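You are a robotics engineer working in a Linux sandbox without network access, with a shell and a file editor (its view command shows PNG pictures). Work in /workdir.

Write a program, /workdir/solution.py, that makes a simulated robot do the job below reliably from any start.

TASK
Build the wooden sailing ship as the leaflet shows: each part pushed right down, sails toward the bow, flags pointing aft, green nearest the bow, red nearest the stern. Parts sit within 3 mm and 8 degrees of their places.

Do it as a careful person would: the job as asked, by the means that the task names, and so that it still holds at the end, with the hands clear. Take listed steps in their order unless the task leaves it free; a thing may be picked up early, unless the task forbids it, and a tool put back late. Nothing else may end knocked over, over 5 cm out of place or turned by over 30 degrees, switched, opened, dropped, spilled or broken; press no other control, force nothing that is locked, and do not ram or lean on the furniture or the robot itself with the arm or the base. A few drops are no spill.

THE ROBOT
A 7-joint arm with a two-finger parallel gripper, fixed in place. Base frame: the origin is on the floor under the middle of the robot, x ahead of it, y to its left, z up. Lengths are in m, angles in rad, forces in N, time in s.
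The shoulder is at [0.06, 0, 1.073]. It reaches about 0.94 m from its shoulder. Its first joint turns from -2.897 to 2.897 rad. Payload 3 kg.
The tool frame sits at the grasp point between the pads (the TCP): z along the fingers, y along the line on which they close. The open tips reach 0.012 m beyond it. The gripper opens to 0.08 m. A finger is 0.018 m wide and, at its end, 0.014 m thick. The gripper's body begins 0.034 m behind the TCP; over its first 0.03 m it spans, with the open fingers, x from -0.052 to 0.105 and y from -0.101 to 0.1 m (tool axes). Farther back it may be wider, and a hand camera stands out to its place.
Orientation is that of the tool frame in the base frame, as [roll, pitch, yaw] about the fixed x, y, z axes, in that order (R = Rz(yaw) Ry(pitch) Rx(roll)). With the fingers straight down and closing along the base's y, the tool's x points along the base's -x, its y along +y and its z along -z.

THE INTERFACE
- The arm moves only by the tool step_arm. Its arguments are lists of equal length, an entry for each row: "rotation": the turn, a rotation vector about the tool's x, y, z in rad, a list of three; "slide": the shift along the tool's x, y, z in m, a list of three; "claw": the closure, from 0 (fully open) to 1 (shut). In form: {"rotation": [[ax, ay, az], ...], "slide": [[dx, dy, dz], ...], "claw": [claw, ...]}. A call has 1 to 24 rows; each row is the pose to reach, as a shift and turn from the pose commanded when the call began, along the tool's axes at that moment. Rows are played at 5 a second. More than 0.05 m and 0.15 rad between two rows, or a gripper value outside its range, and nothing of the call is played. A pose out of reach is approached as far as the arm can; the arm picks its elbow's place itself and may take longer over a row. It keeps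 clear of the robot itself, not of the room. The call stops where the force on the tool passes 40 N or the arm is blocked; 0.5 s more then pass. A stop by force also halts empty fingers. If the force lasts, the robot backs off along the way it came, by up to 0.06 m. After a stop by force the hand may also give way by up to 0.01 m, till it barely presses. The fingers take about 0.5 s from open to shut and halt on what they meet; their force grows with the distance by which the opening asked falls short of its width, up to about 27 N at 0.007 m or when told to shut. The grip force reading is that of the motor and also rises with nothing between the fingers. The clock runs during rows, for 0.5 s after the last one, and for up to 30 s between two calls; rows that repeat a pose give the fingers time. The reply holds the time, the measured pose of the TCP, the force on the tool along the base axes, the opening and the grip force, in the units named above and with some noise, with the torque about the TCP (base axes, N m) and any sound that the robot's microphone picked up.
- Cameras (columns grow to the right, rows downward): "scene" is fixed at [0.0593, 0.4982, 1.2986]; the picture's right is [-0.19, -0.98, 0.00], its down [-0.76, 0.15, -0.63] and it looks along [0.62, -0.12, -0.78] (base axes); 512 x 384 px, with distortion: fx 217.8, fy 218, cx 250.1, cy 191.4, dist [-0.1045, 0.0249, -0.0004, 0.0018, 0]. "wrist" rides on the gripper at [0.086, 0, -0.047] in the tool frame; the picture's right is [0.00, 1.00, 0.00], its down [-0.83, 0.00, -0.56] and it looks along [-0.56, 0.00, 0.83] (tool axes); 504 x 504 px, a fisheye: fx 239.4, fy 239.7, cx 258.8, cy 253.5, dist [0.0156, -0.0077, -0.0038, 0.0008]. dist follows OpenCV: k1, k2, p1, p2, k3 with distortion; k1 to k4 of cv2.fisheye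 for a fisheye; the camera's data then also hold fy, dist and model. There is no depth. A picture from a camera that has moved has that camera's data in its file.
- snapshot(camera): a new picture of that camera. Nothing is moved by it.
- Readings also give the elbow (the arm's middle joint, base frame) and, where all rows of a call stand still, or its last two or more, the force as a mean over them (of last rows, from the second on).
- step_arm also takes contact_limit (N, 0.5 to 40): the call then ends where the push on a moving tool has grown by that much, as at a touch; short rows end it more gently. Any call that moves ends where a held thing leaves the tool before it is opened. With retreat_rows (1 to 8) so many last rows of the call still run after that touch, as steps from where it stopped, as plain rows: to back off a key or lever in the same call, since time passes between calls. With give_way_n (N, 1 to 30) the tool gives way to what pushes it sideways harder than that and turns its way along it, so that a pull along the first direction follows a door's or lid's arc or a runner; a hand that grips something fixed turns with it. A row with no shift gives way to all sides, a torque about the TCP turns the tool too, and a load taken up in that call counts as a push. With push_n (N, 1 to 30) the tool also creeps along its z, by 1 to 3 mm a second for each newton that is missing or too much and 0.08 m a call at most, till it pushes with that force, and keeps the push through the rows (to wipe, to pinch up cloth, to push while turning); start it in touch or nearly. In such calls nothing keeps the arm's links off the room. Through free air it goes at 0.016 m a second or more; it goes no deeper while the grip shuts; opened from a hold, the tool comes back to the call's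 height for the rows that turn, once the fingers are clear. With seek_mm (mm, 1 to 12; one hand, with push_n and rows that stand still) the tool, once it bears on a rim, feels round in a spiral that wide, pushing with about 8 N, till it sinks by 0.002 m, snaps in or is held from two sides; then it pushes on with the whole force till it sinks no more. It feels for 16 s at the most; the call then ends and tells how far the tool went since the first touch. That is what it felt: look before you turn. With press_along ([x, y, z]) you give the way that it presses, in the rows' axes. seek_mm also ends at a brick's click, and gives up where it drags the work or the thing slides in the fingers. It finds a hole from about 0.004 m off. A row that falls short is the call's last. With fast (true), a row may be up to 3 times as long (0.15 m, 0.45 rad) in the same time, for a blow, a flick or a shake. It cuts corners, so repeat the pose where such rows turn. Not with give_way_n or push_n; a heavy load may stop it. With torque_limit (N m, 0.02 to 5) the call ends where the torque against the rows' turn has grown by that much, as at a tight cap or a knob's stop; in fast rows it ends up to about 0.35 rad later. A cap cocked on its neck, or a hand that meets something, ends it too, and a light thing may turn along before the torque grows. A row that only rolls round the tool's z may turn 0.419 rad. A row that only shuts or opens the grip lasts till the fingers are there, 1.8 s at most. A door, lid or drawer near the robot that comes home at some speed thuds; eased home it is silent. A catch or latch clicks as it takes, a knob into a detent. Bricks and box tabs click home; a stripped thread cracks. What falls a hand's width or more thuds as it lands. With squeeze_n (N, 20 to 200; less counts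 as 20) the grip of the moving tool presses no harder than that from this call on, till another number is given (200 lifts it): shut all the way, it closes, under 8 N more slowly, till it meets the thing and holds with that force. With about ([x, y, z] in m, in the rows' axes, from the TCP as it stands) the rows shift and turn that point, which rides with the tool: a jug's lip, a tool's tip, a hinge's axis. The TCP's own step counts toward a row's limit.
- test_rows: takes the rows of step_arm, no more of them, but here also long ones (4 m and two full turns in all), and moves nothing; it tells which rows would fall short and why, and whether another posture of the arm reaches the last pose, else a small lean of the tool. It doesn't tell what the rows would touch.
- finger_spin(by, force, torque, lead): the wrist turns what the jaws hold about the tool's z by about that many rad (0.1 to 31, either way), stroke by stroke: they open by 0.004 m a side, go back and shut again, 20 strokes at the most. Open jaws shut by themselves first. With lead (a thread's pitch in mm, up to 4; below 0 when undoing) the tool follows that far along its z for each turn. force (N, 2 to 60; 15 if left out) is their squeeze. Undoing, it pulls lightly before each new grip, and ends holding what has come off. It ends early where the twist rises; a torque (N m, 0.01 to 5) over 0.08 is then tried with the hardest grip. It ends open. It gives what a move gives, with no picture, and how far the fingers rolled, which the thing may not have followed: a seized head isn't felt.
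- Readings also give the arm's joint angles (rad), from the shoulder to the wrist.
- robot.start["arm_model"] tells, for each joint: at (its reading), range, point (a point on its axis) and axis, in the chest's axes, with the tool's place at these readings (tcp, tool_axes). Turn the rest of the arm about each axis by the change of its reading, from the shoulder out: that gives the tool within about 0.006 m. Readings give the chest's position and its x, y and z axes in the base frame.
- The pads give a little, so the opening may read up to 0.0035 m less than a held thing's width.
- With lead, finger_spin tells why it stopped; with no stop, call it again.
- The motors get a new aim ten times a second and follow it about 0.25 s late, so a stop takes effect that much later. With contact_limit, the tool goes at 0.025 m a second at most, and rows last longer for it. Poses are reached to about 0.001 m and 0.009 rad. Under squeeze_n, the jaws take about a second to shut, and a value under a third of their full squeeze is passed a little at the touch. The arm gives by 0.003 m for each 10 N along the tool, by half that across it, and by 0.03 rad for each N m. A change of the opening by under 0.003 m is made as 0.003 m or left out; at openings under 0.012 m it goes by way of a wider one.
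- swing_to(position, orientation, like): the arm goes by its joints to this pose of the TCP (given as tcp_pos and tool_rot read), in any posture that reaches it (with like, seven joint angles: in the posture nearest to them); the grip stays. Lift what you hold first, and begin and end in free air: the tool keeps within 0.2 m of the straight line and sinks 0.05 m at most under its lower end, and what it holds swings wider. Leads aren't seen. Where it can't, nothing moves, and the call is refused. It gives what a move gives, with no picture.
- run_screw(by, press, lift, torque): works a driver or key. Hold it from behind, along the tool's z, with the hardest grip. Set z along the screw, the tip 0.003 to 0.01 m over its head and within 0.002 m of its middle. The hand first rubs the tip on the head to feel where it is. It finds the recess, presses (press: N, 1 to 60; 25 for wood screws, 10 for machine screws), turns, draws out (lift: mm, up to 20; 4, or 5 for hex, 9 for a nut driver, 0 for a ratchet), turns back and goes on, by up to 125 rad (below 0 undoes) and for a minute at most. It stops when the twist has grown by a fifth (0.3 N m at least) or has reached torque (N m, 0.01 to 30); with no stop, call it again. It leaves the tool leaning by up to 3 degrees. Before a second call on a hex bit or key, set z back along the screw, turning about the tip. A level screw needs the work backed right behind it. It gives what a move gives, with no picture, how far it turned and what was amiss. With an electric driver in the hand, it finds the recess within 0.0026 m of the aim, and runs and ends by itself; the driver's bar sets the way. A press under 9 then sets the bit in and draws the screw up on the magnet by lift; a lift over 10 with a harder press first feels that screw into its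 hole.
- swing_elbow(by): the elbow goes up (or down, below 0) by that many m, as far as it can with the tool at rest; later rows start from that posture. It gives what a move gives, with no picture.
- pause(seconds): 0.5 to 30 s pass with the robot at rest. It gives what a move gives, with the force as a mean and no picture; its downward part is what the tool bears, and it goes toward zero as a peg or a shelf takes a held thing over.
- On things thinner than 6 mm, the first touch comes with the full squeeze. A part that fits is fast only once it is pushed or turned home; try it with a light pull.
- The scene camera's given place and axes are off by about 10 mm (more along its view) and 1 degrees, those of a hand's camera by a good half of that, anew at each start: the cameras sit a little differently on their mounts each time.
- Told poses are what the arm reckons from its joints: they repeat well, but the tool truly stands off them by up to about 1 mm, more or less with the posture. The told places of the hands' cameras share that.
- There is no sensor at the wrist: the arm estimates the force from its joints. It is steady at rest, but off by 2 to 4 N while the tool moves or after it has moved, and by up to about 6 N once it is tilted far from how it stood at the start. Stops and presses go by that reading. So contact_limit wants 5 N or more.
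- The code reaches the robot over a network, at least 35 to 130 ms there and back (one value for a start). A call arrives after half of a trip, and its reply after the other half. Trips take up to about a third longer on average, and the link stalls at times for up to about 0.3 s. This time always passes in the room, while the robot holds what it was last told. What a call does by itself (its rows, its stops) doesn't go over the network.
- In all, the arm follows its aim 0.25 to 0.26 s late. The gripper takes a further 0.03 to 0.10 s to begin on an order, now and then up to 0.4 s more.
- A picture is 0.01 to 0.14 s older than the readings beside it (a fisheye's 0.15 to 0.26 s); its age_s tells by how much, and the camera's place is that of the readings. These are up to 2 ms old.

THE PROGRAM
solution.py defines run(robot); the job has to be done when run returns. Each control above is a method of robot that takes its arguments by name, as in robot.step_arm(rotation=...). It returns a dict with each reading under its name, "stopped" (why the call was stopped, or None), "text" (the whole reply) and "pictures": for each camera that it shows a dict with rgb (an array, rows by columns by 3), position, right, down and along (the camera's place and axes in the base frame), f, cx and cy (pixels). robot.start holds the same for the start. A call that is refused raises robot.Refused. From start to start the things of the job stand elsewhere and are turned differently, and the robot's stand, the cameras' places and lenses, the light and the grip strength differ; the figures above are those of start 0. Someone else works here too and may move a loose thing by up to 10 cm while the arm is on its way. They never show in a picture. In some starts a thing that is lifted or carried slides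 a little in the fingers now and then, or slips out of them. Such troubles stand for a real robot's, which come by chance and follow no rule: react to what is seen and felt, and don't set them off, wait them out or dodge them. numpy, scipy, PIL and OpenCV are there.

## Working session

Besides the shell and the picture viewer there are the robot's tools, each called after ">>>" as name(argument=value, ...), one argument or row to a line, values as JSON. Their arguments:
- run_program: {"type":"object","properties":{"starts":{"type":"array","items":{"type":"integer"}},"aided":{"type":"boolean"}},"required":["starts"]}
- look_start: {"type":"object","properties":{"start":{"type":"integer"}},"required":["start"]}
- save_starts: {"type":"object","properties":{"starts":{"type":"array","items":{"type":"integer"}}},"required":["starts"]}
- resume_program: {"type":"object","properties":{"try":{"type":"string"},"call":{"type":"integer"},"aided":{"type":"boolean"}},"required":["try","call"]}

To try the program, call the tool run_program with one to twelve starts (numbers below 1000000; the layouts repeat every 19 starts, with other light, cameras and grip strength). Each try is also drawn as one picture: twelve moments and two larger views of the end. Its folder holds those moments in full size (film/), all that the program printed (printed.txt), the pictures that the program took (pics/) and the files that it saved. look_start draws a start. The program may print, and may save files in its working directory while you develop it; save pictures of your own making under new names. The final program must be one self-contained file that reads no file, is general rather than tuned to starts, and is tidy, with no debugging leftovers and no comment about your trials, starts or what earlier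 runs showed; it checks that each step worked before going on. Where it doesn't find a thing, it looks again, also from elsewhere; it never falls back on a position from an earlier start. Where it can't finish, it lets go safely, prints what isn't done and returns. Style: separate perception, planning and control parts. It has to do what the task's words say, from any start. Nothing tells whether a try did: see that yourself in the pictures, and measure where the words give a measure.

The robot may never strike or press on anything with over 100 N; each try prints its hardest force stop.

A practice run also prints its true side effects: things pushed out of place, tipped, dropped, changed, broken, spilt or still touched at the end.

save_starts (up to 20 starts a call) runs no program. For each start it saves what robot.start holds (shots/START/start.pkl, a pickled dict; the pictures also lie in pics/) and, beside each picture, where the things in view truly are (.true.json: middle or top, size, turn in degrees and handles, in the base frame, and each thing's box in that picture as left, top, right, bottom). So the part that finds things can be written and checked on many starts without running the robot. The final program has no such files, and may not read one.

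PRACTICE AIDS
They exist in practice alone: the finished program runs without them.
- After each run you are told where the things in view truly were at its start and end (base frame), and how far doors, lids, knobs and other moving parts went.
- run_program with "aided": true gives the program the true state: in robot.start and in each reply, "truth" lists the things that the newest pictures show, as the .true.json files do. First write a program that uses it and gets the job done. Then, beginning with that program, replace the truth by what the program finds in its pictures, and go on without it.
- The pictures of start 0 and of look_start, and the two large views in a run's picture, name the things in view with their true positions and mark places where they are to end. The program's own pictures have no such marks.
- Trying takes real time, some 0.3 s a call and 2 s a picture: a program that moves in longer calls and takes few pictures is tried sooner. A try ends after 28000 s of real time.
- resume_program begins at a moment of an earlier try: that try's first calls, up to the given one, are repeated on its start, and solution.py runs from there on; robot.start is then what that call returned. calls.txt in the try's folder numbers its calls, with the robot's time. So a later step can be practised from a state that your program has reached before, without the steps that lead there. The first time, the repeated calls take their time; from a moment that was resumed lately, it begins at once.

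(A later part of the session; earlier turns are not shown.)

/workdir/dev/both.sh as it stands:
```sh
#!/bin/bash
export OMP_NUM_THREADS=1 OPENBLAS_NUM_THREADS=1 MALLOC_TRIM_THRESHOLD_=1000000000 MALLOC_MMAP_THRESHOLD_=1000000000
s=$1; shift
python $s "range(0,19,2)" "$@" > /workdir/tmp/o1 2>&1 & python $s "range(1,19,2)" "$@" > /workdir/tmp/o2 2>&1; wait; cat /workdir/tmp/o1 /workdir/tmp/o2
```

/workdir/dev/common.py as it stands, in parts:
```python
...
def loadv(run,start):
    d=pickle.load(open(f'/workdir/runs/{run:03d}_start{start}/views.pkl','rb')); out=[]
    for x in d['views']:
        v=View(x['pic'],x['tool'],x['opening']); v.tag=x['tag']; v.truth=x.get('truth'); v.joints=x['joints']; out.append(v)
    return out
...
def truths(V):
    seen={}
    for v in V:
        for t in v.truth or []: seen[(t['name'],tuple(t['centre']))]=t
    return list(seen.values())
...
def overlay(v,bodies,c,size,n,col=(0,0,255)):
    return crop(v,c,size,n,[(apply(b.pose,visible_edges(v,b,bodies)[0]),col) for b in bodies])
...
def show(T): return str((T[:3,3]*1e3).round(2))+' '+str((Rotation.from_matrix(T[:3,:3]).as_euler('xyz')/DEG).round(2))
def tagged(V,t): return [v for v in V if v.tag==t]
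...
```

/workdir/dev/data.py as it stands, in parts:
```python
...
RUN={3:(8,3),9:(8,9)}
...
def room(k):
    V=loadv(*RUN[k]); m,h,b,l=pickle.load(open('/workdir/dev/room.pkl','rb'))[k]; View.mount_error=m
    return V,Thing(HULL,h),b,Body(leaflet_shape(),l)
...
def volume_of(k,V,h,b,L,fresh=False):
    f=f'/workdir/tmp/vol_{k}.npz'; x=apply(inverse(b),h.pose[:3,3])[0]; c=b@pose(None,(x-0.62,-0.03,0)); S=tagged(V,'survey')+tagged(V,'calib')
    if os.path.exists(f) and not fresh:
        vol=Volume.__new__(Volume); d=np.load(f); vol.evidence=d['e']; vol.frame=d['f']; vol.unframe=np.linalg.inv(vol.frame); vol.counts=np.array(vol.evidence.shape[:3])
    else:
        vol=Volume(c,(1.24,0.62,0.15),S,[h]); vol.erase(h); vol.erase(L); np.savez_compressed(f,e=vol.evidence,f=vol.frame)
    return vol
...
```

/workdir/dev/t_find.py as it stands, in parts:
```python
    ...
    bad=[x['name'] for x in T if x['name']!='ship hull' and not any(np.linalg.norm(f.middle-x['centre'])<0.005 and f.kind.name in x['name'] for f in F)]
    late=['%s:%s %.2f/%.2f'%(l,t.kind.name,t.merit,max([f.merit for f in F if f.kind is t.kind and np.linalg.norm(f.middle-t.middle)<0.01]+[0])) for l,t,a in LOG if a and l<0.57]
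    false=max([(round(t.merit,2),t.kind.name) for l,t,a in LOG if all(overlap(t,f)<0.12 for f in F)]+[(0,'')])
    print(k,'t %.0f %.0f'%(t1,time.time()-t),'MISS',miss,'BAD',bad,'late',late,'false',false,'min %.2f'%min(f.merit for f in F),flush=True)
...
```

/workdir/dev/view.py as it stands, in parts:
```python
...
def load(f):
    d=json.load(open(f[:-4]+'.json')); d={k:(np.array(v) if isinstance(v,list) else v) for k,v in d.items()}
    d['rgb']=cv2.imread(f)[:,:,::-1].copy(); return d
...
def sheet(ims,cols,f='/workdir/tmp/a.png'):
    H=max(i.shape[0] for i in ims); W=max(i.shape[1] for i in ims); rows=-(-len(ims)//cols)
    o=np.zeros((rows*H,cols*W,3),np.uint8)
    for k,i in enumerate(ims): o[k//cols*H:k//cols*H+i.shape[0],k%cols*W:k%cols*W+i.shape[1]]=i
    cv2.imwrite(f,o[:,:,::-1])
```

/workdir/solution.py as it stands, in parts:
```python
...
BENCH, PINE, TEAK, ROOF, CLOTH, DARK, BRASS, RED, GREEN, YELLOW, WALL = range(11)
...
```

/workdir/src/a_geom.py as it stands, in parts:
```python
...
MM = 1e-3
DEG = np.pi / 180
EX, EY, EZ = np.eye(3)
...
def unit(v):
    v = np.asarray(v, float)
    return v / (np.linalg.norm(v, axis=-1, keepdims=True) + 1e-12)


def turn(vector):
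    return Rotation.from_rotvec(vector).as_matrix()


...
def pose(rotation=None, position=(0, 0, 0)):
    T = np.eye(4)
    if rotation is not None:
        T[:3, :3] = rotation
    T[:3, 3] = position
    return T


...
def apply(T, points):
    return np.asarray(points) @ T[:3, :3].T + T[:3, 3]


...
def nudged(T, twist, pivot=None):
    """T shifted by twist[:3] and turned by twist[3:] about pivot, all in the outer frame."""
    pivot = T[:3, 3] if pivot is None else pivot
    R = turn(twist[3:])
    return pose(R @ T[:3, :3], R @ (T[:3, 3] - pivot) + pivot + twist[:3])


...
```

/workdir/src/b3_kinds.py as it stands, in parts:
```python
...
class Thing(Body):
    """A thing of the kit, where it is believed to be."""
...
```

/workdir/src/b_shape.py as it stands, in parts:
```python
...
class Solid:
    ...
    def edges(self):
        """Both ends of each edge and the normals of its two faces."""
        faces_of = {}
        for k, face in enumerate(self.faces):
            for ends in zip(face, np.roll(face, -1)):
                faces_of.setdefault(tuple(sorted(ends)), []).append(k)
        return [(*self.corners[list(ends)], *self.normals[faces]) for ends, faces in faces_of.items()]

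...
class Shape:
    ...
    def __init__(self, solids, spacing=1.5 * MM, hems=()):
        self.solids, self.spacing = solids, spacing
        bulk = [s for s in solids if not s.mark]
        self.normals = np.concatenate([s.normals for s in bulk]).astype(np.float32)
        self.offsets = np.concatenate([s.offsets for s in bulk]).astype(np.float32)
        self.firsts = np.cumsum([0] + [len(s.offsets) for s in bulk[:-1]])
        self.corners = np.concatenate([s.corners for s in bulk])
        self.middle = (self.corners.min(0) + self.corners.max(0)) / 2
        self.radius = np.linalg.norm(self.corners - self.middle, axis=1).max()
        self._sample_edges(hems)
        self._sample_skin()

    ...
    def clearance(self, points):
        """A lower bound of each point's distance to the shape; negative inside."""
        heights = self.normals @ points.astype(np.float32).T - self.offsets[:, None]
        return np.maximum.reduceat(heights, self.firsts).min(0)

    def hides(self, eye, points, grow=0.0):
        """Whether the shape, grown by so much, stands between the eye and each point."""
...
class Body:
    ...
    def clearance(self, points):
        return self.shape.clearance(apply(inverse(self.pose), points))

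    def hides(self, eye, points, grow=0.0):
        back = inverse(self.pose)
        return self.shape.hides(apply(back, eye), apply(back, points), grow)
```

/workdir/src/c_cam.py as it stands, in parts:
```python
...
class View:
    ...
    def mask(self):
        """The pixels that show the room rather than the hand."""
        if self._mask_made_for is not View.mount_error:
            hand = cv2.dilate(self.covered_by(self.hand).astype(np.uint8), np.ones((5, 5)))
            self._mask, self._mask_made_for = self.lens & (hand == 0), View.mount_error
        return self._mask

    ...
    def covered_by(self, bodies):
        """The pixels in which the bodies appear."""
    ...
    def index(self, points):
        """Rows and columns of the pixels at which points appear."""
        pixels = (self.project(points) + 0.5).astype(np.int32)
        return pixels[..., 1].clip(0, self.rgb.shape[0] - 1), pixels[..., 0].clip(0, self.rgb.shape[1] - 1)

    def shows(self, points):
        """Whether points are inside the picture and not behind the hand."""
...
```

```bash
cd /workdir && cat > src/e_find.py <<'E'
# =============================================================================
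# Perception: finding the kit's things
# =============================================================================

class Volume:
    """A box of space above the bench, in cells.

    evidence[m] tells how well each cell fits material m in the views; evidence[BENCH] how likely it is filled at all.
    """

    CELL = 3 * MM

    def __init__(self, corner, size, views, screens):
        """corner is the pose of the box's low corner; screens are bodies known to block the sight."""
        self.frame = corner @ np.diag([self.CELL] * 3 + [1]) @ pose(None, (0.5, 0.5, 0.5))
        self.unframe = np.linalg.inv(self.frame)
        self.counts = np.ceil(np.array(size) / self.CELL).astype(int)
        self.evidence = np.zeros((len(TONES), *self.counts), np.uint8)
        sights = [(view, view.bare, view.mask & ~view.covered_by(screens)) for view in views]
        nx, ny, nz = self.counts - 1
        for x, y in itertools.product(range(1, nx, 16), range(1, ny, 16)):
            self.fill(np.mgrid[x:min(x + 16, nx), y:min(y + 16, ny), :nz].reshape(3, -1).T, sights)

    def fill(self, cells, sights):
        """Drops the cells through which two views see the bare bench, and rates the others."""
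        points = apply(self.frame, cells).astype(np.float32)
        middle = points.mean(0)
        sights = sorted(sights, key=lambda s: np.linalg.norm(s[0].eye - middle))
        sights = list(itertools.islice((s for s in sights if s[0].mask[s[0].index(points[::397])].any()), 10))
        doubts, left = np.zeros(len(points), np.uint8), np.arange(len(points))
        for view, bare, _ in sights:
            doubts[left] += bare[view.index(points[left])]
            left = left[doubts[left] < 2]
        points = points[left]
        total, weight = np.zeros((len(left), len(TONES)), np.float32), np.full(len(left), 0.2, np.float32)
        for view, _, clear in sights:
            at = view.index(points)
            near = clear[at] / np.float32(np.sum((view.eye - middle) ** 2) / 0.05)
            total += near[:, None] * view.materials[at]
            weight += near
        total /= weight[:, None]
        total[:, BENCH] = np.clip(255 - 2 * total[:, BENCH], 2, 255)
        self.evidence[(slice(None), *cells[left].T)] = total.T / (1 + doubts[left])

    def cells_with(self, material, least):
        cells = np.flatnonzero(self.evidence[material] > 255 * least)
        return apply(self.frame, np.transpose(np.unravel_index(cells, self.counts)))

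    def look_up(self, poses, points, materials):
        """The evidence (0 to 255) for the materials at the points, for each of the poses."""
        poses = (self.unframe @ poses)[:, :3].astype(np.float32)
        poses[:, :, 3] += 0.5
        points = np.c_[points, np.ones(len(points))].T.astype(np.float32)
        found = []
        for some in np.array_split(poses, len(poses) * points.size // 100000 + 1):
            flat = materials.astype(np.int32)
            for axis, count in enumerate(self.counts.tolist()):
                flat = flat * count + (some[:, axis] @ points).clip(0, count - 1).astype(np.int32)
            found.append(self.evidence.take(flat))
        return np.concatenate(found)

    def erase(self, body, margin=CELL):
        """Takes out the cells that the body accounts for."""
        ends = apply(self.unframe @ body.pose, body.shape.corners)
        low, high = (np.maximum(e, 0).astype(int) for e in (ends.min(0) - margin / self.CELL, ends.max(0) + margin / self.CELL + 2))
        cells = np.argwhere(self.evidence[(BENCH, *map(slice, low, high))]) + low
        self.evidence[(slice(None), *cells[body.clearance(apply(self.frame, cells)) < margin].T)] = 0


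@functools.cache
def probes(shape, count):
    """Points to test a pose with, and what to find there: the materials under the skin, and air beyond the edges."""
    shares = np.sqrt(np.bincount(shape.skin_materials, minlength=GREY)[:GREY] / len(shape.skin_materials))
    shares[shares < 0.25] = 0
    picks = [np.flatnonzero(shape.skin_materials == m)[:int(count * share / shares.sum())] for m, share in enumerate(shares)]
    picks = np.concatenate(picks)
    outward = unit(shape.edge_left + shape.edge_right + 0.3 * unit(shape.edge_points - shape.middle))
    around = np.random.default_rng(0).permutation(shape.edge_points + 7 * MM * outward)
    around = around[shape.clearance(around) > 4 * MM][:count]
    return (np.r_[shape.skin_points[picks] - MM * shape.skin_normals[picks], around],
            np.r_[shape.skin_materials[picks], np.full(len(around), BENCH)])


def likeness(volume, shape, poses, count):
    """How well the volume shows the shape at each of the poses."""
    points, materials = probes(shape, count)
    groups = (materials[:, None] == np.unique(materials)).astype(np.float32)
    crowded, *each = (volume.look_up(poses, points, materials) @ (groups / groups.sum(0) / 255)).T
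    sunk = BENCH_Z - (poses[:, 2, :3] @ shape.outmost.T).min(1) - poses[:, 2, 3]
    return np.exp(np.log(np.add(each, 0.02)).mean(0)) * abs(1 - crowded) ** 1.5 * np.clip(1.5 - sunk / (6 * MM), 0.05, 1)


def scatter(volume, kind, rng, tries, loosely):
    """Random poses that put the kind's most telling material on cells that show it: at rest on the bench, or anyhow."""
    shape = kind.shape
    material = max(set(shape.skin_materials) - {GREY}, key=lambda m: (m > DARK or m == CLOTH, np.sum(shape.skin_materials == m)))
    cells = volume.cells_with(material, 0.4)
    if not len(cells):
        return np.eye(4)[None]
    odds = np.array([margin * (len(kind.rests) if T[2, 2] > 0.99 else 1) + 0.03 for T, margin in kind.rests])
    poses = rng.choice([T for T, _ in kind.rests], tries, p=odds / odds.sum())
    if loosely:
        poses[:, :3] = turn(rng.normal(0, (0.15, 0.4, 0), (tries, 3))) @ poses[:, :3]
    poses[:, :3] = turn(np.outer(rng.uniform(0, 2 * np.pi, tries), EZ)) @ poses[:, :3]
    anchors = rng.choice(shape.skin_points[shape.skin_materials == material], tries)
    anchors = (poses[:, :3, :3] @ anchors[..., None])[..., 0] + poses[:, :3, 3]
    cells = cells[np.argsort(cells[:, 2])]
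    first, last = (np.searchsorted(cells[:, 2], BENCH_Z + anchors[:, 2] + z) for z in (-4 * MM, 0.09 if loosely else 4 * MM))
    chosen = cells[np.minimum(first + (rng.random(tries) ** 2 * (last - first)).astype(int), len(cells) - 1)]
    poses[:, :3, 3] += chosen - anchors
    if not loosely:
        poses[:, 2, 3] += BENCH_Z + anchors[:, 2] - chosen[:, 2]
    return poses


def propose(volume, kind, rng, count, loosely):
    """The likeliest poses of a kind, bred from random ones."""
    shape = kind.shape
    poses = scatter(volume, kind, rng, 60000, loosely)
    scores = likeness(volume, shape, poses, 30)
    play = 1.0 if loosely else 0.0
    for keep, brood, step in ((40, 25, 6), (20, 25, 5), (10, 30, 4), (6, 40, 3), (4, 40, 2), (2, 60, 1.2)):
        poses = np.repeat(poses[distinct(shape, poses, scores, keep * count)], brood, 0)
        twists = rng.normal(size=(len(poses), 6)) * (1, 1, play, play, play, 1) * step * MM * np.repeat([1, 1.5 / shape.radius], 3)
        twists *= rng.random(twists.shape) < 0.6
        twists[::brood] = 0
        middles = poses[:, :3, :3] @ shape.middle + poses[:, :3, 3]
        poses[:, :3, :3] = turn(twists[:, 3:]) @ poses[:, :3, :3]
        poses[:, :3, 3] = middles + twists[:, :3] - poses[:, :3, :3] @ shape.middle
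        scores = likeness(volume, shape, poses, 80 if step > 3 else 200)
    return [poses[k] for k in distinct(shape, poses, scores, count) if scores[k] > 0.12]


def distinct(shape, poses, scores, count):
    """The indices of the best poses: no two alike, and only a few at any one place."""
    order = np.argsort(-scores)[:4000]
    middles = (poses[order, :3, :3] @ shape.middle + poses[order, :3, 3]).T.astype(np.float32)
    turns = poses[order, :3, :3].reshape(-1, 9).astype(np.float32)
    merit, chosen = scores[order] + 1e-6, []
    while len(chosen) < count and merit.any():
        best = merit.argmax()
        chosen.append(order[best])
        apart = np.sqrt(np.square(middles - middles[:, best, None]).sum(0))
        merit[apart < max(15 * MM, 0.6 * shape.radius)] *= 0.3 ** (1 / count ** 0.9)
        merit[(apart < 6 * MM) & (turns @ turns[best] > 2.85)] = 0
    return chosen


def nearest_views(views, point, count):
    showing = [view for view in views if view.mask[view.index(point)]]
    return sorted(showing, key=lambda view: np.linalg.norm(view.eye - point))[:count]


def neighbours(body, bodies, reach=0.06):
    """The other bodies that are near enough to hide a part of this one."""
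    return [b for b in bodies if b is not body and b.clearance(body.middle[None])[0] < body.shape.radius + reach]


def colour_match(body, views, others):
    """How well the pixels that should show the body fit its materials."""
    shape = body.shape
    picks = np.flatnonzero(shape.skin_materials != GREY)[:250]
    points, normals = apply(body.pose, shape.skin_points[picks]), shape.skin_normals[picks] @ body.pose[:3, :3].T
    matched = shown = 0
    for view in views:
        facing = np.sum(normals * unit(view.eye - points), 1)
        seen = np.flatnonzero((facing > 0.2) & view.shows(points))
        for screen in (body, *others):
            seen = seen[~screen.hides(view.eye, points[seen] + 0.3 * MM * normals[seen])]
        matched += facing[seen] @ view.materials[(*view.index(points[seen]), shape.skin_materials[picks[seen]])] / 255
        shown += facing[seen].sum()
    return matched / (shown + 5)


def settle(thing, views, others, reaches=(5, 3, 2), spread=(4 * MM,) * 3 + (0.15,) * 3, axes=None):
    """Fits the thing to the views and rates the result."""
    others = neighbours(thing, others)
    support = fit(thing, views, others, reaches, spread, axes) if views else 0
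    thing.merit = support * np.sqrt(colour_match(thing, views, others))
    return thing


def best_variant(thing, views, others, rng=None, shakes=0):
    """The best fit among the turns in which the thing looks much the same and some random starts around it."""
    others = [other for other in others if other is not thing]
    variants = [Thing(thing.kind, thing.pose @ pose(turn(EZ * angle * DEG))) for angle in (0, *thing.kind.alike)]
    best = max((settle(variant, views, others) for variant in variants), key=lambda t: t.merit)
    for _ in range(shakes):
        twist = rng.normal(size=6) * np.repeat([2.5 * MM, 4 * MM / best.shape.radius], 3)
        shaken = settle(Thing(thing.kind, nudged(best.pose, twist, best.middle)), views, others)
        best = max(best, shaken, key=lambda t: t.merit)
    return best


def overlap(a, b):
    """The larger share of either body's skin that lies inside the other or on it."""
    if np.linalg.norm(a.middle - b.middle) > a.shape.radius + b.shape.radius:
        return 0.0
    return max(np.mean(x.clearance(apply(y.pose, y.shape.skin_points[:300])) < 0.5 * MM) for x, y in ((a, b), (b, a)))


def fits_in(thing, others):
    """Whether the thing stands clear of the others, apart from sitting in a rack's slot."""
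    return all(overlap(thing, other) < (0.3 if thing.kind in RACKS or other.kind in RACKS else 0.12) for other in others)


def slot_candidates(racks, kinds):
    return [Thing(kind, rack.pose @ pose(turn(EZ * angle * DEG), np.multiply(place, MM))) for rack in racks
            for kind, place in rack.kind.slots or () if kind in kinds for angle in (0, *rack.kind.alike)]


def find_things(volume, wanted, views, known, rng, log=None):
    """Looks for as many things of each kind as wanted tells, beside the known ones; the plainest are taken first."""
    found, missing = [], dict(wanted)

    def choose(candidates, least):
        candidates = [t for t in candidates if fits_in(t, known + found)]
        for thing in candidates:
            settle(thing, nearest_views(views, thing.middle, 5), known + found, (6, 4, 2))
        for thing in sorted(candidates, key=lambda t: -t.merit - t.shape.radius):
            if missing[thing.kind] and thing.merit > 0.3 and fits_in(thing, known + found):
                shakes = 0 if thing.merit > 0.65 else 2 if thing.merit < least - 0.15 else 5
                thing = best_variant(thing, nearest_views(views, thing.middle, 6), known + found, rng, shakes)
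                if log: log(least, thing, thing.merit > least)
                if thing.merit > least and fits_in(thing, known + found):
                    found.append(thing)
                    missing[thing.kind] -= 1
                    volume.erase(thing)

    def lacking(kinds):
        return [kind for kind in kinds if missing.get(kind)]

    def search(kinds, least, loosely):
        choose([Thing(kind, at) for kind in lacking(kinds)
                for at in propose(volume, kind, rng, 2 + 2 * missing[kind], loosely)], least)

    for least, loosely in ((0.6, False), (0.55, True), (0.5, False), (0.47, True), (0.45, True)):
        search(RACKS + [CABIN], least - 0.07, False)
        choose(slot_candidates(known + found, lacking(PARTS)), least - 0.07)
        search([LARGE_SAIL, SMALL_SAIL], least, True)
        search([kind for kind in PARTS if CLOTH not in kind.shape.skin_materials], least, loosely)
    return found
E
python - <<'E'
s=open('/workdir/src/b_shape.py').read()
s=s.replace("        self.middle = (self.corners.min(0)","        self.outmost = self.corners[ConvexHull(self.corners).vertices]\n        self.middle = (self.corners.min(0)")
open('/workdir/src/b_shape.py','w').write(s)
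s=open('/workdir/dev/data.py').read()
s=s.replace("vol.evidence.shape[:3]","vol.evidence.shape[1:]")
open('/workdir/dev/data.py','w').write(s)
s=open('/workdir/dev/t_find.py').read()
a=s.index("    x=apply"); b=s.index("    rng=")
s=s[:a]+"    vol=volume_of(k,V,h,b,L); t1=time.time()-t\n"+s[b:]
s=s.replace("if a and l<0.57]","if a and l<0.52]").replace("round(t.merit,2)","round(float(t.merit),2)")
open('/workdir/dev/t_find.py','w').write(s)
E
rm tmp/vol_*; time dev/both.sh dev/t_find.py
```

```text
0 t 8 30 MISS ['lifeboat'] BAD ['lifeboat'] late ['0.48000000000000004:rack of the small sails 0.70/0.70', '0.48000000000000004:rack of the large sails 0.60/0.60'] false (0.43, 'lifeboat') min 0.60
2 t 8 32 MISS ['small sail'] BAD ['small sail'] late ['0.48000000000000004:rack of the large sails 0.55/0.55', '0.5:lifeboat 0.55/0.55'] false (0, '') min 0.55
4 t 7 26 MISS [] BAD [] late ['0.48000000000000004:rack of the small sails 0.70/0.70', '0.48000000000000004:rack of the large sails 0.55/0.55'] false (0, '') min 0.55
6 t 8 35 MISS ['rack of the large sails'] BAD [] late ['0.48000000000000004:rack of the small sails 0.74/0.74', '0.5:large sail 0.52/0.52', '0.45:large sail 0.74/0.74'] false (0.33, 'rack of the large sails') min 0.52
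8 t 7 33 MISS ['cannon', 'large sail'] BAD ['model cannon', 'large sail', 'large sail', 'small sail'] late ['0.48000000000000004:rack of the small sails 0.61/0.61', '0.43:rack of the large sails 0.45/0.45'] false (0.44, 'large sail') min 0.45
10 t 7 27 MISS ['small sail'] BAD [] late ['0.48000000000000004:rack of the small sails 0.67/0.67', '0.5:small sail 0.53/0.00'] false (0.51, 'large sail') min 0.56
12 t 6 26 MISS [] BAD [] late ['0.48000000000000004:rack of the large sails 0.59/0.59', '0.48000000000000004:large sail 0.70/0.70', '0.5:lifeboat 0.53/0.53'] false (0, '') min 0.53
14 t 6 21 MISS [] BAD [] late ['0.48000000000000004:rack of the small sails 0.74/0.74', '0.48000000000000004:rack of the large sails 0.59/0.59'] false (0, '') min 0.59
16 t 7 37 MISS ['lifeboat'] BAD ['lifeboat'] late ['0.5:large sail 0.66/0.66', '0.5:small sail 0.60/0.60', '0.39999999999999997:rack of the large sails 0.58/0.58', '0.39999999999999997:rack of the small sails 0.51/0.51'] false (0.48, 'lifeboat') min 0.51
18 t 6 26 MISS [] BAD [] late ['0.48000000000000004:rack of the small sails 0.65/0.65', '0.5:lifeboat 0.60/0.60', '0.39999999999999997:rack of the large sails 0.47/0.47'] false (0, '') min 0.47
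1 t 8 31 MISS [] BAD [] late ['0.48000000000000004:rack of the small sails 0.66/0.66', '0.43:rack of the large sails 0.58/0.58'] false (0, '') min 0.58
3 t 9 31 MISS ['large sail'] BAD ['small sail'] late ['0.48000000000000004:rack of the large sails 0.60/0.60', '0.5:lifeboat 0.57/0.57'] false (0, '') min 0.57
5 t 7 23 MISS [] BAD [] late ['0.48000000000000004:rack of the large sails 0.70/0.70'] false (0, '') min 0.60
7 t 8 33 MISS [] BAD [] late ['0.48000000000000004:rack of the large sails 0.68/0.68', '0.5:large sail 0.53/0.53'] false (0, '') min 0.53
9 t 6 26 MISS [] BAD [] late ['0.43:rack of the large sails 0.63/0.63', '0.45:large sail 0.55/0.55'] false (0, '') min 0.55
11 t 6 30 MISS [] BAD [] late ['0.43:rack of the large sails 0.47/0.47', '0.5:lifeboat 0.55/0.55', '0.5:helm 0.54/0.54'] false (0, '') min 0.47
13 t 6 22 MISS [] BAD [] late ['0.48000000000000004:rack of the large sails 0.68/0.68'] false (0, '') min 0.54
15 t 6 23 MISS [] BAD [] late ['0.48000000000000004:rack of the large sails 0.71/0.71', '0.5:lifeboat 0.60/0.60'] false (0, '') min 0.60
17 t 6 21 MISS [] BAD [] late ['0.48000000000000004:rack of the large sails 0.68/0.68'] false (0, '') min 0.60
real	4m55.901s
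user	8m46.988s
sys	0m6.773s
```

```bash
cd /workdir && cat > dev/show_found.py <<'E'
import sys; sys.path.insert(0,'/workdir/dev')
from data import *
ims=[]
for k,(x,y),size in eval(sys.argv[1]):
    V,h,b,L=room(k); F=found(k); S=tagged(V,'survey')+tagged(V,'calib'); c=np.array([x,y,0.76])
    print(k,[(n,round(float(m),2),show(p)) for n,p,m in pickle.load(open(f'/workdir/tmp/found_{k}.pkl','rb')) if np.linalg.norm(p[:3,3]-c)<size*0.6 and 'sail' in n])
    vs=nearest_views(S,c,5); ims+=[overlay(v,F,c,size,400) for v in (vs[0],vs[2])]
vw.sheet(ims,4)
E
python - <<'E'
import sys; sys.path.insert(0,'/workdir/dev')
from data import *
for k in (2,3,8,10,16,6):
    V=loadv(*RUN[k]); print(k,[(t['name'][:8],t['centre'][:2],t['tilt']) for t in truths(V) if 'sail' in t['name'] or k==8 and 'cannon' in t['name'] or k==16 and 'boat' in t['name']])
E
```

```text
2 [('large sa', [0.069, 0.694], 0), ('small sa', [0.358, 0.196], 180), ('large sa', [0.1, 0.649], 0), ('small sa', [0.517, 0.147], 0)]
3 [('large sa', [0.468, 0.604], 51), ('small sa', [0.448, -0.064], 43), ('large sa', [0.447, 0.524], 44), ('small sa', [0.509, -0.14], 0)]
8 [('model ca', [0.353, 0.217], 0), ('model ca', [0.515, 0.243], 0), ('large sa', [-0.039, 0.605], 0), ('small sa', [0.369, 0.215], 43), ('large sa', [0.004, 0.57], 0), ('small sa', [0.476, 0.152], 0), ('large sa', [0.046, 0.535], 0)]
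10 [('large sa', [0.193, 0.655], 56), ('small sa', [0.459, 0.202], 43), ('large sa', [0.132, 0.573], 7), ('small sa', [0.607, 0.27], 43)]
16 [('lifeboat', [0.431, 0.35], 0), ('large sa', [0.137, 0.666], 0), ('small sa', [0.629, 0.24], 90), ('large sa', [0.182, 0.635], 0), ('small sa', [0.675, 0.154], 0)]
6 [('large sa', [0.672, 0.565], 0), ('small sa', [0.647, -0.117], 0), ('large sa', [0.656, 0.512], 0), ('small sa', [0.613, -0.161], 0)]
```

```bash
cd /workdir && python dev/show_found.py "[(2,(0.36,0.2),0.15),(3,(0.45,0.53),0.22),(8,(0.0,0.57),0.22),(8,(0.37,0.215),0.15),(10,(0.15,0.58),0.25),(16,(0.66,0.2),0.22),(6,(0.66,0.5),0.27),(16,(0.43,0.35),0.1)]"
```

```text
2 []
3 [('small sail', 0.7, '[504.   434.25 798.34] [ 7.000e-02 -2.780e+00 -9.015e+01]'), ('large sail', 0.67, '[465.37 589.77 753.46] [-2.000e-02 -5.097e+01  8.336e+01]'), ('rack of the large sails', 0.6, '[504.13 488.85 739.81] [  0.28  -0.67 -90.2 ]'), ('large sail', 0.73, '[445.52 536.11 764.75] [  7.68 -43.5  -94.03]')]
8 [('large sail', 0.73, '[ 43.28 537.81 798.75] [  0.12   0.37 -39.79]'), ('small sail', 0.61, '[-41.35 607.72 798.87] [ -1.31  -0.62 -39.23]'), ('rack of the large sails', 0.45, '[  8.06 567.9  740.48] [ -3.31   0.24 140.31]')]
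8 [('small sail', 0.71, '[368.04 206.41 751.91] [  0.09 -43.67  78.1 ]')]
10 [('large sail', 0.72, '[128.37 574.62 799.52] [ 6.850e+00 -3.000e-02 -5.622e+01]'), ('large sail', 0.63, '[179.52 651.69 755.08] [  9.75 -56.57   5.24]'), ('large sail', 0.74, '[204.27 508.82 762.45] [ 5.000e-02 -3.794e+01 -5.101e+01]'), ('rack of the small sails', 0.67, '[128.28 574.3  740.21] [-3.000e-02 -2.000e-01 -5.624e+01]')]
16 [('small sail', 0.67, '[698.08 108.72 789.09] [ -0.22   0.22 -63.05]'), ('small sail', 0.59, '[625.94 249.11 756.63] [-177.36  -89.87  106.12]'), ('small sail', 0.6, '[673.18 157.8  789.1 ] [  0.32   0.4  -63.16]'), ('rack of the small sails', 0.51, '[673.77 157.19 740.09] [  0.22  -0.55 -63.  ]')]
6 [('large sail', 0.77, '[674.02 568.08 799.02] [ 9.0000e-02 -4.0000e-02 -1.0713e+02]'), ('large sail', 0.52, '[579.13 456.21 753.28] [  -0.81  -51.52 -145.8 ]'), ('large sail', 0.74, '[657.82 515.61 799.02] [ 2.1000e-01 -2.0000e-02 -1.0721e+02]')]
16 []
```

View /workdir/tmp/a.png

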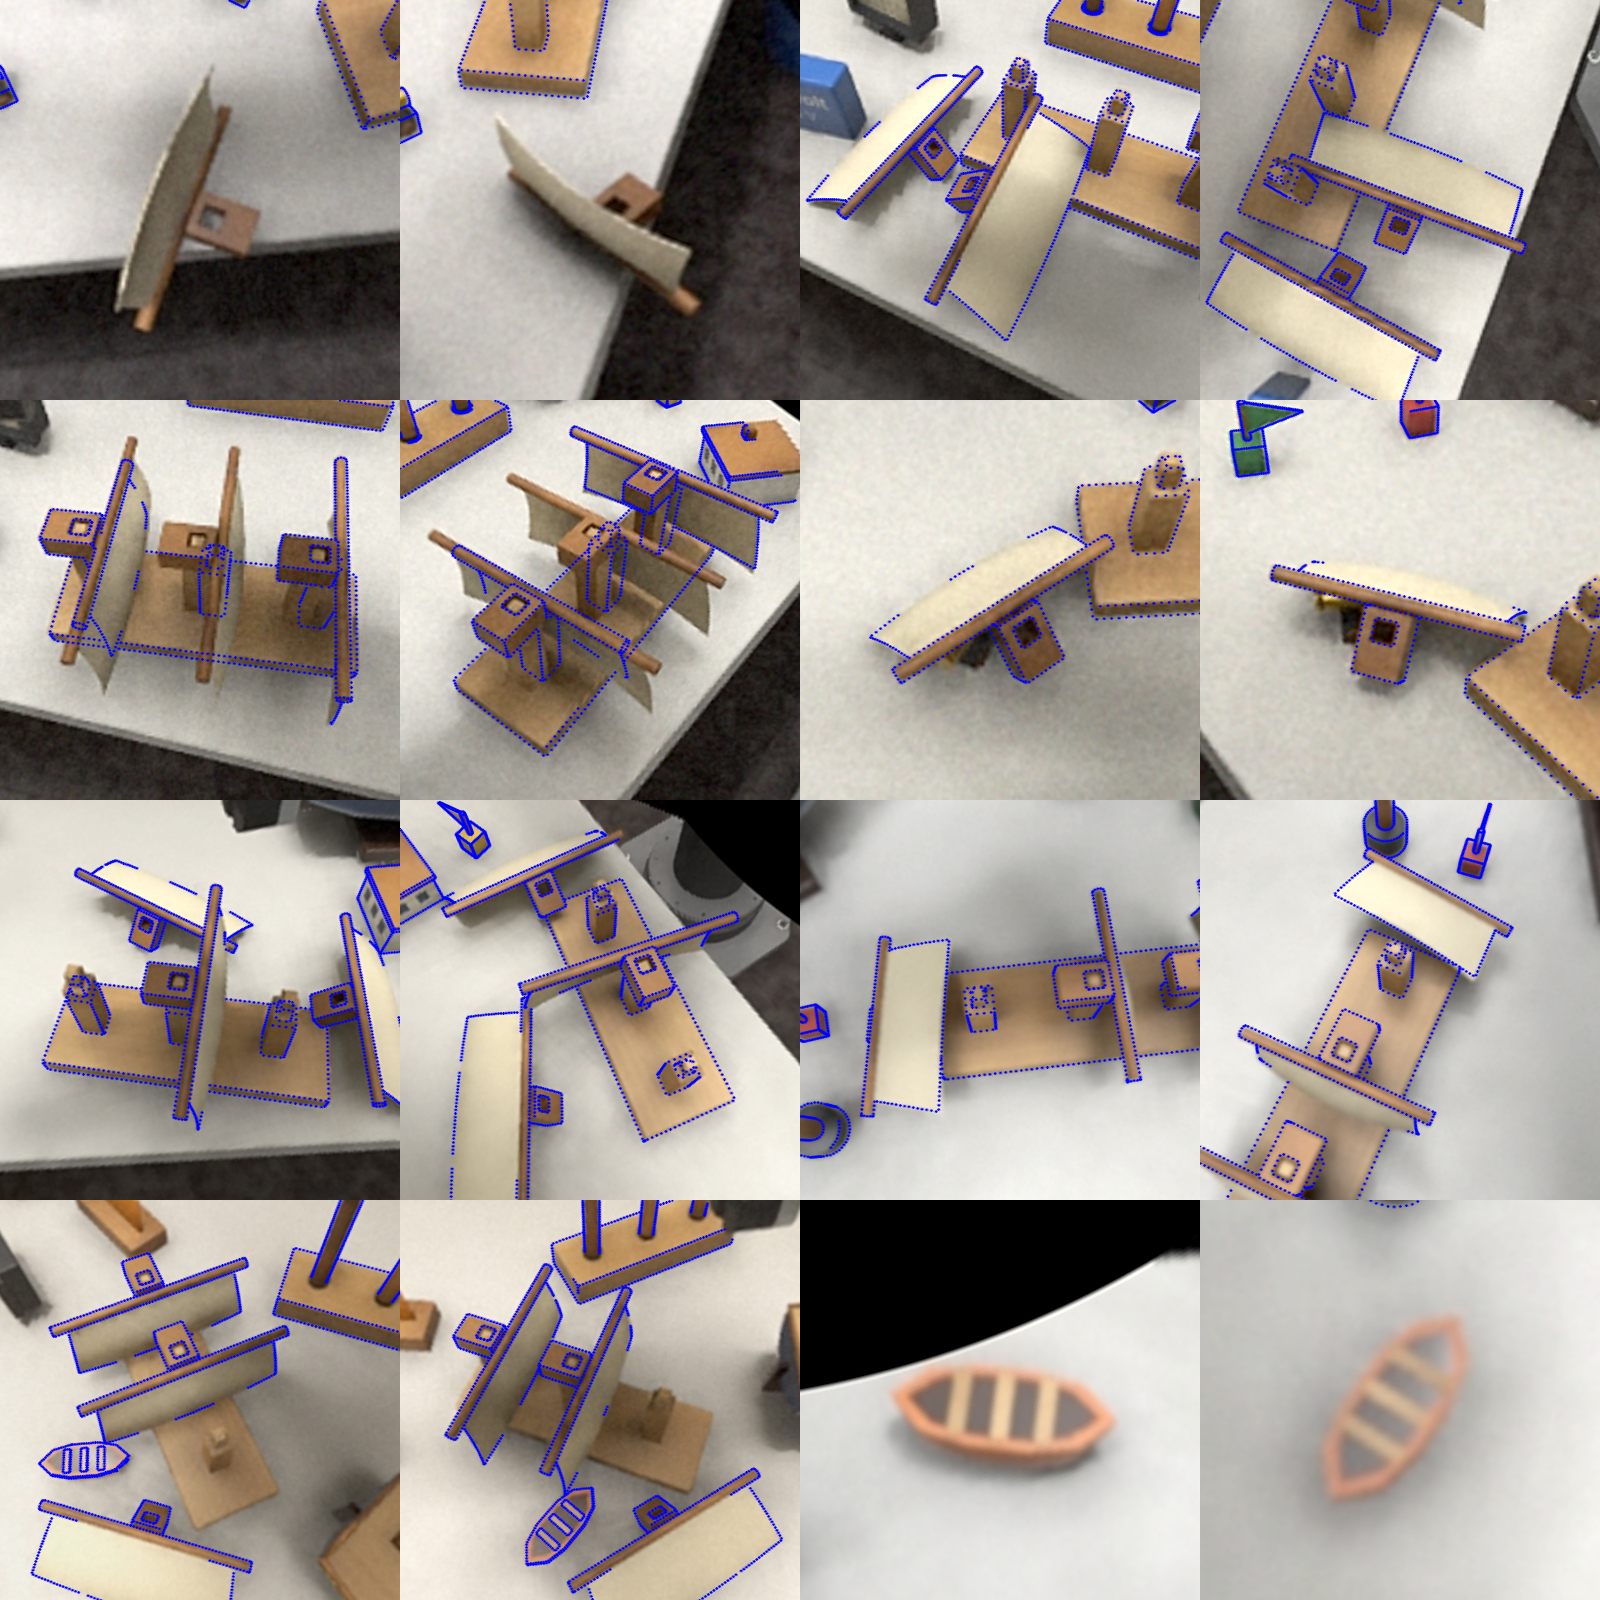

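```bash
cd /workdir && wc -l src/*.py *.py
```

```text
   89 src/a_geom.py
  129 src/b2_parts.py
   54 src/b3_kinds.py
  169 src/b_shape.py
  127 src/c_cam.py
  107 src/d_fit.py
  111 src/e2_room.py
  242 src/e_find.py
   71 src/f_kin.py
  577 solution.py
 1676 total
```

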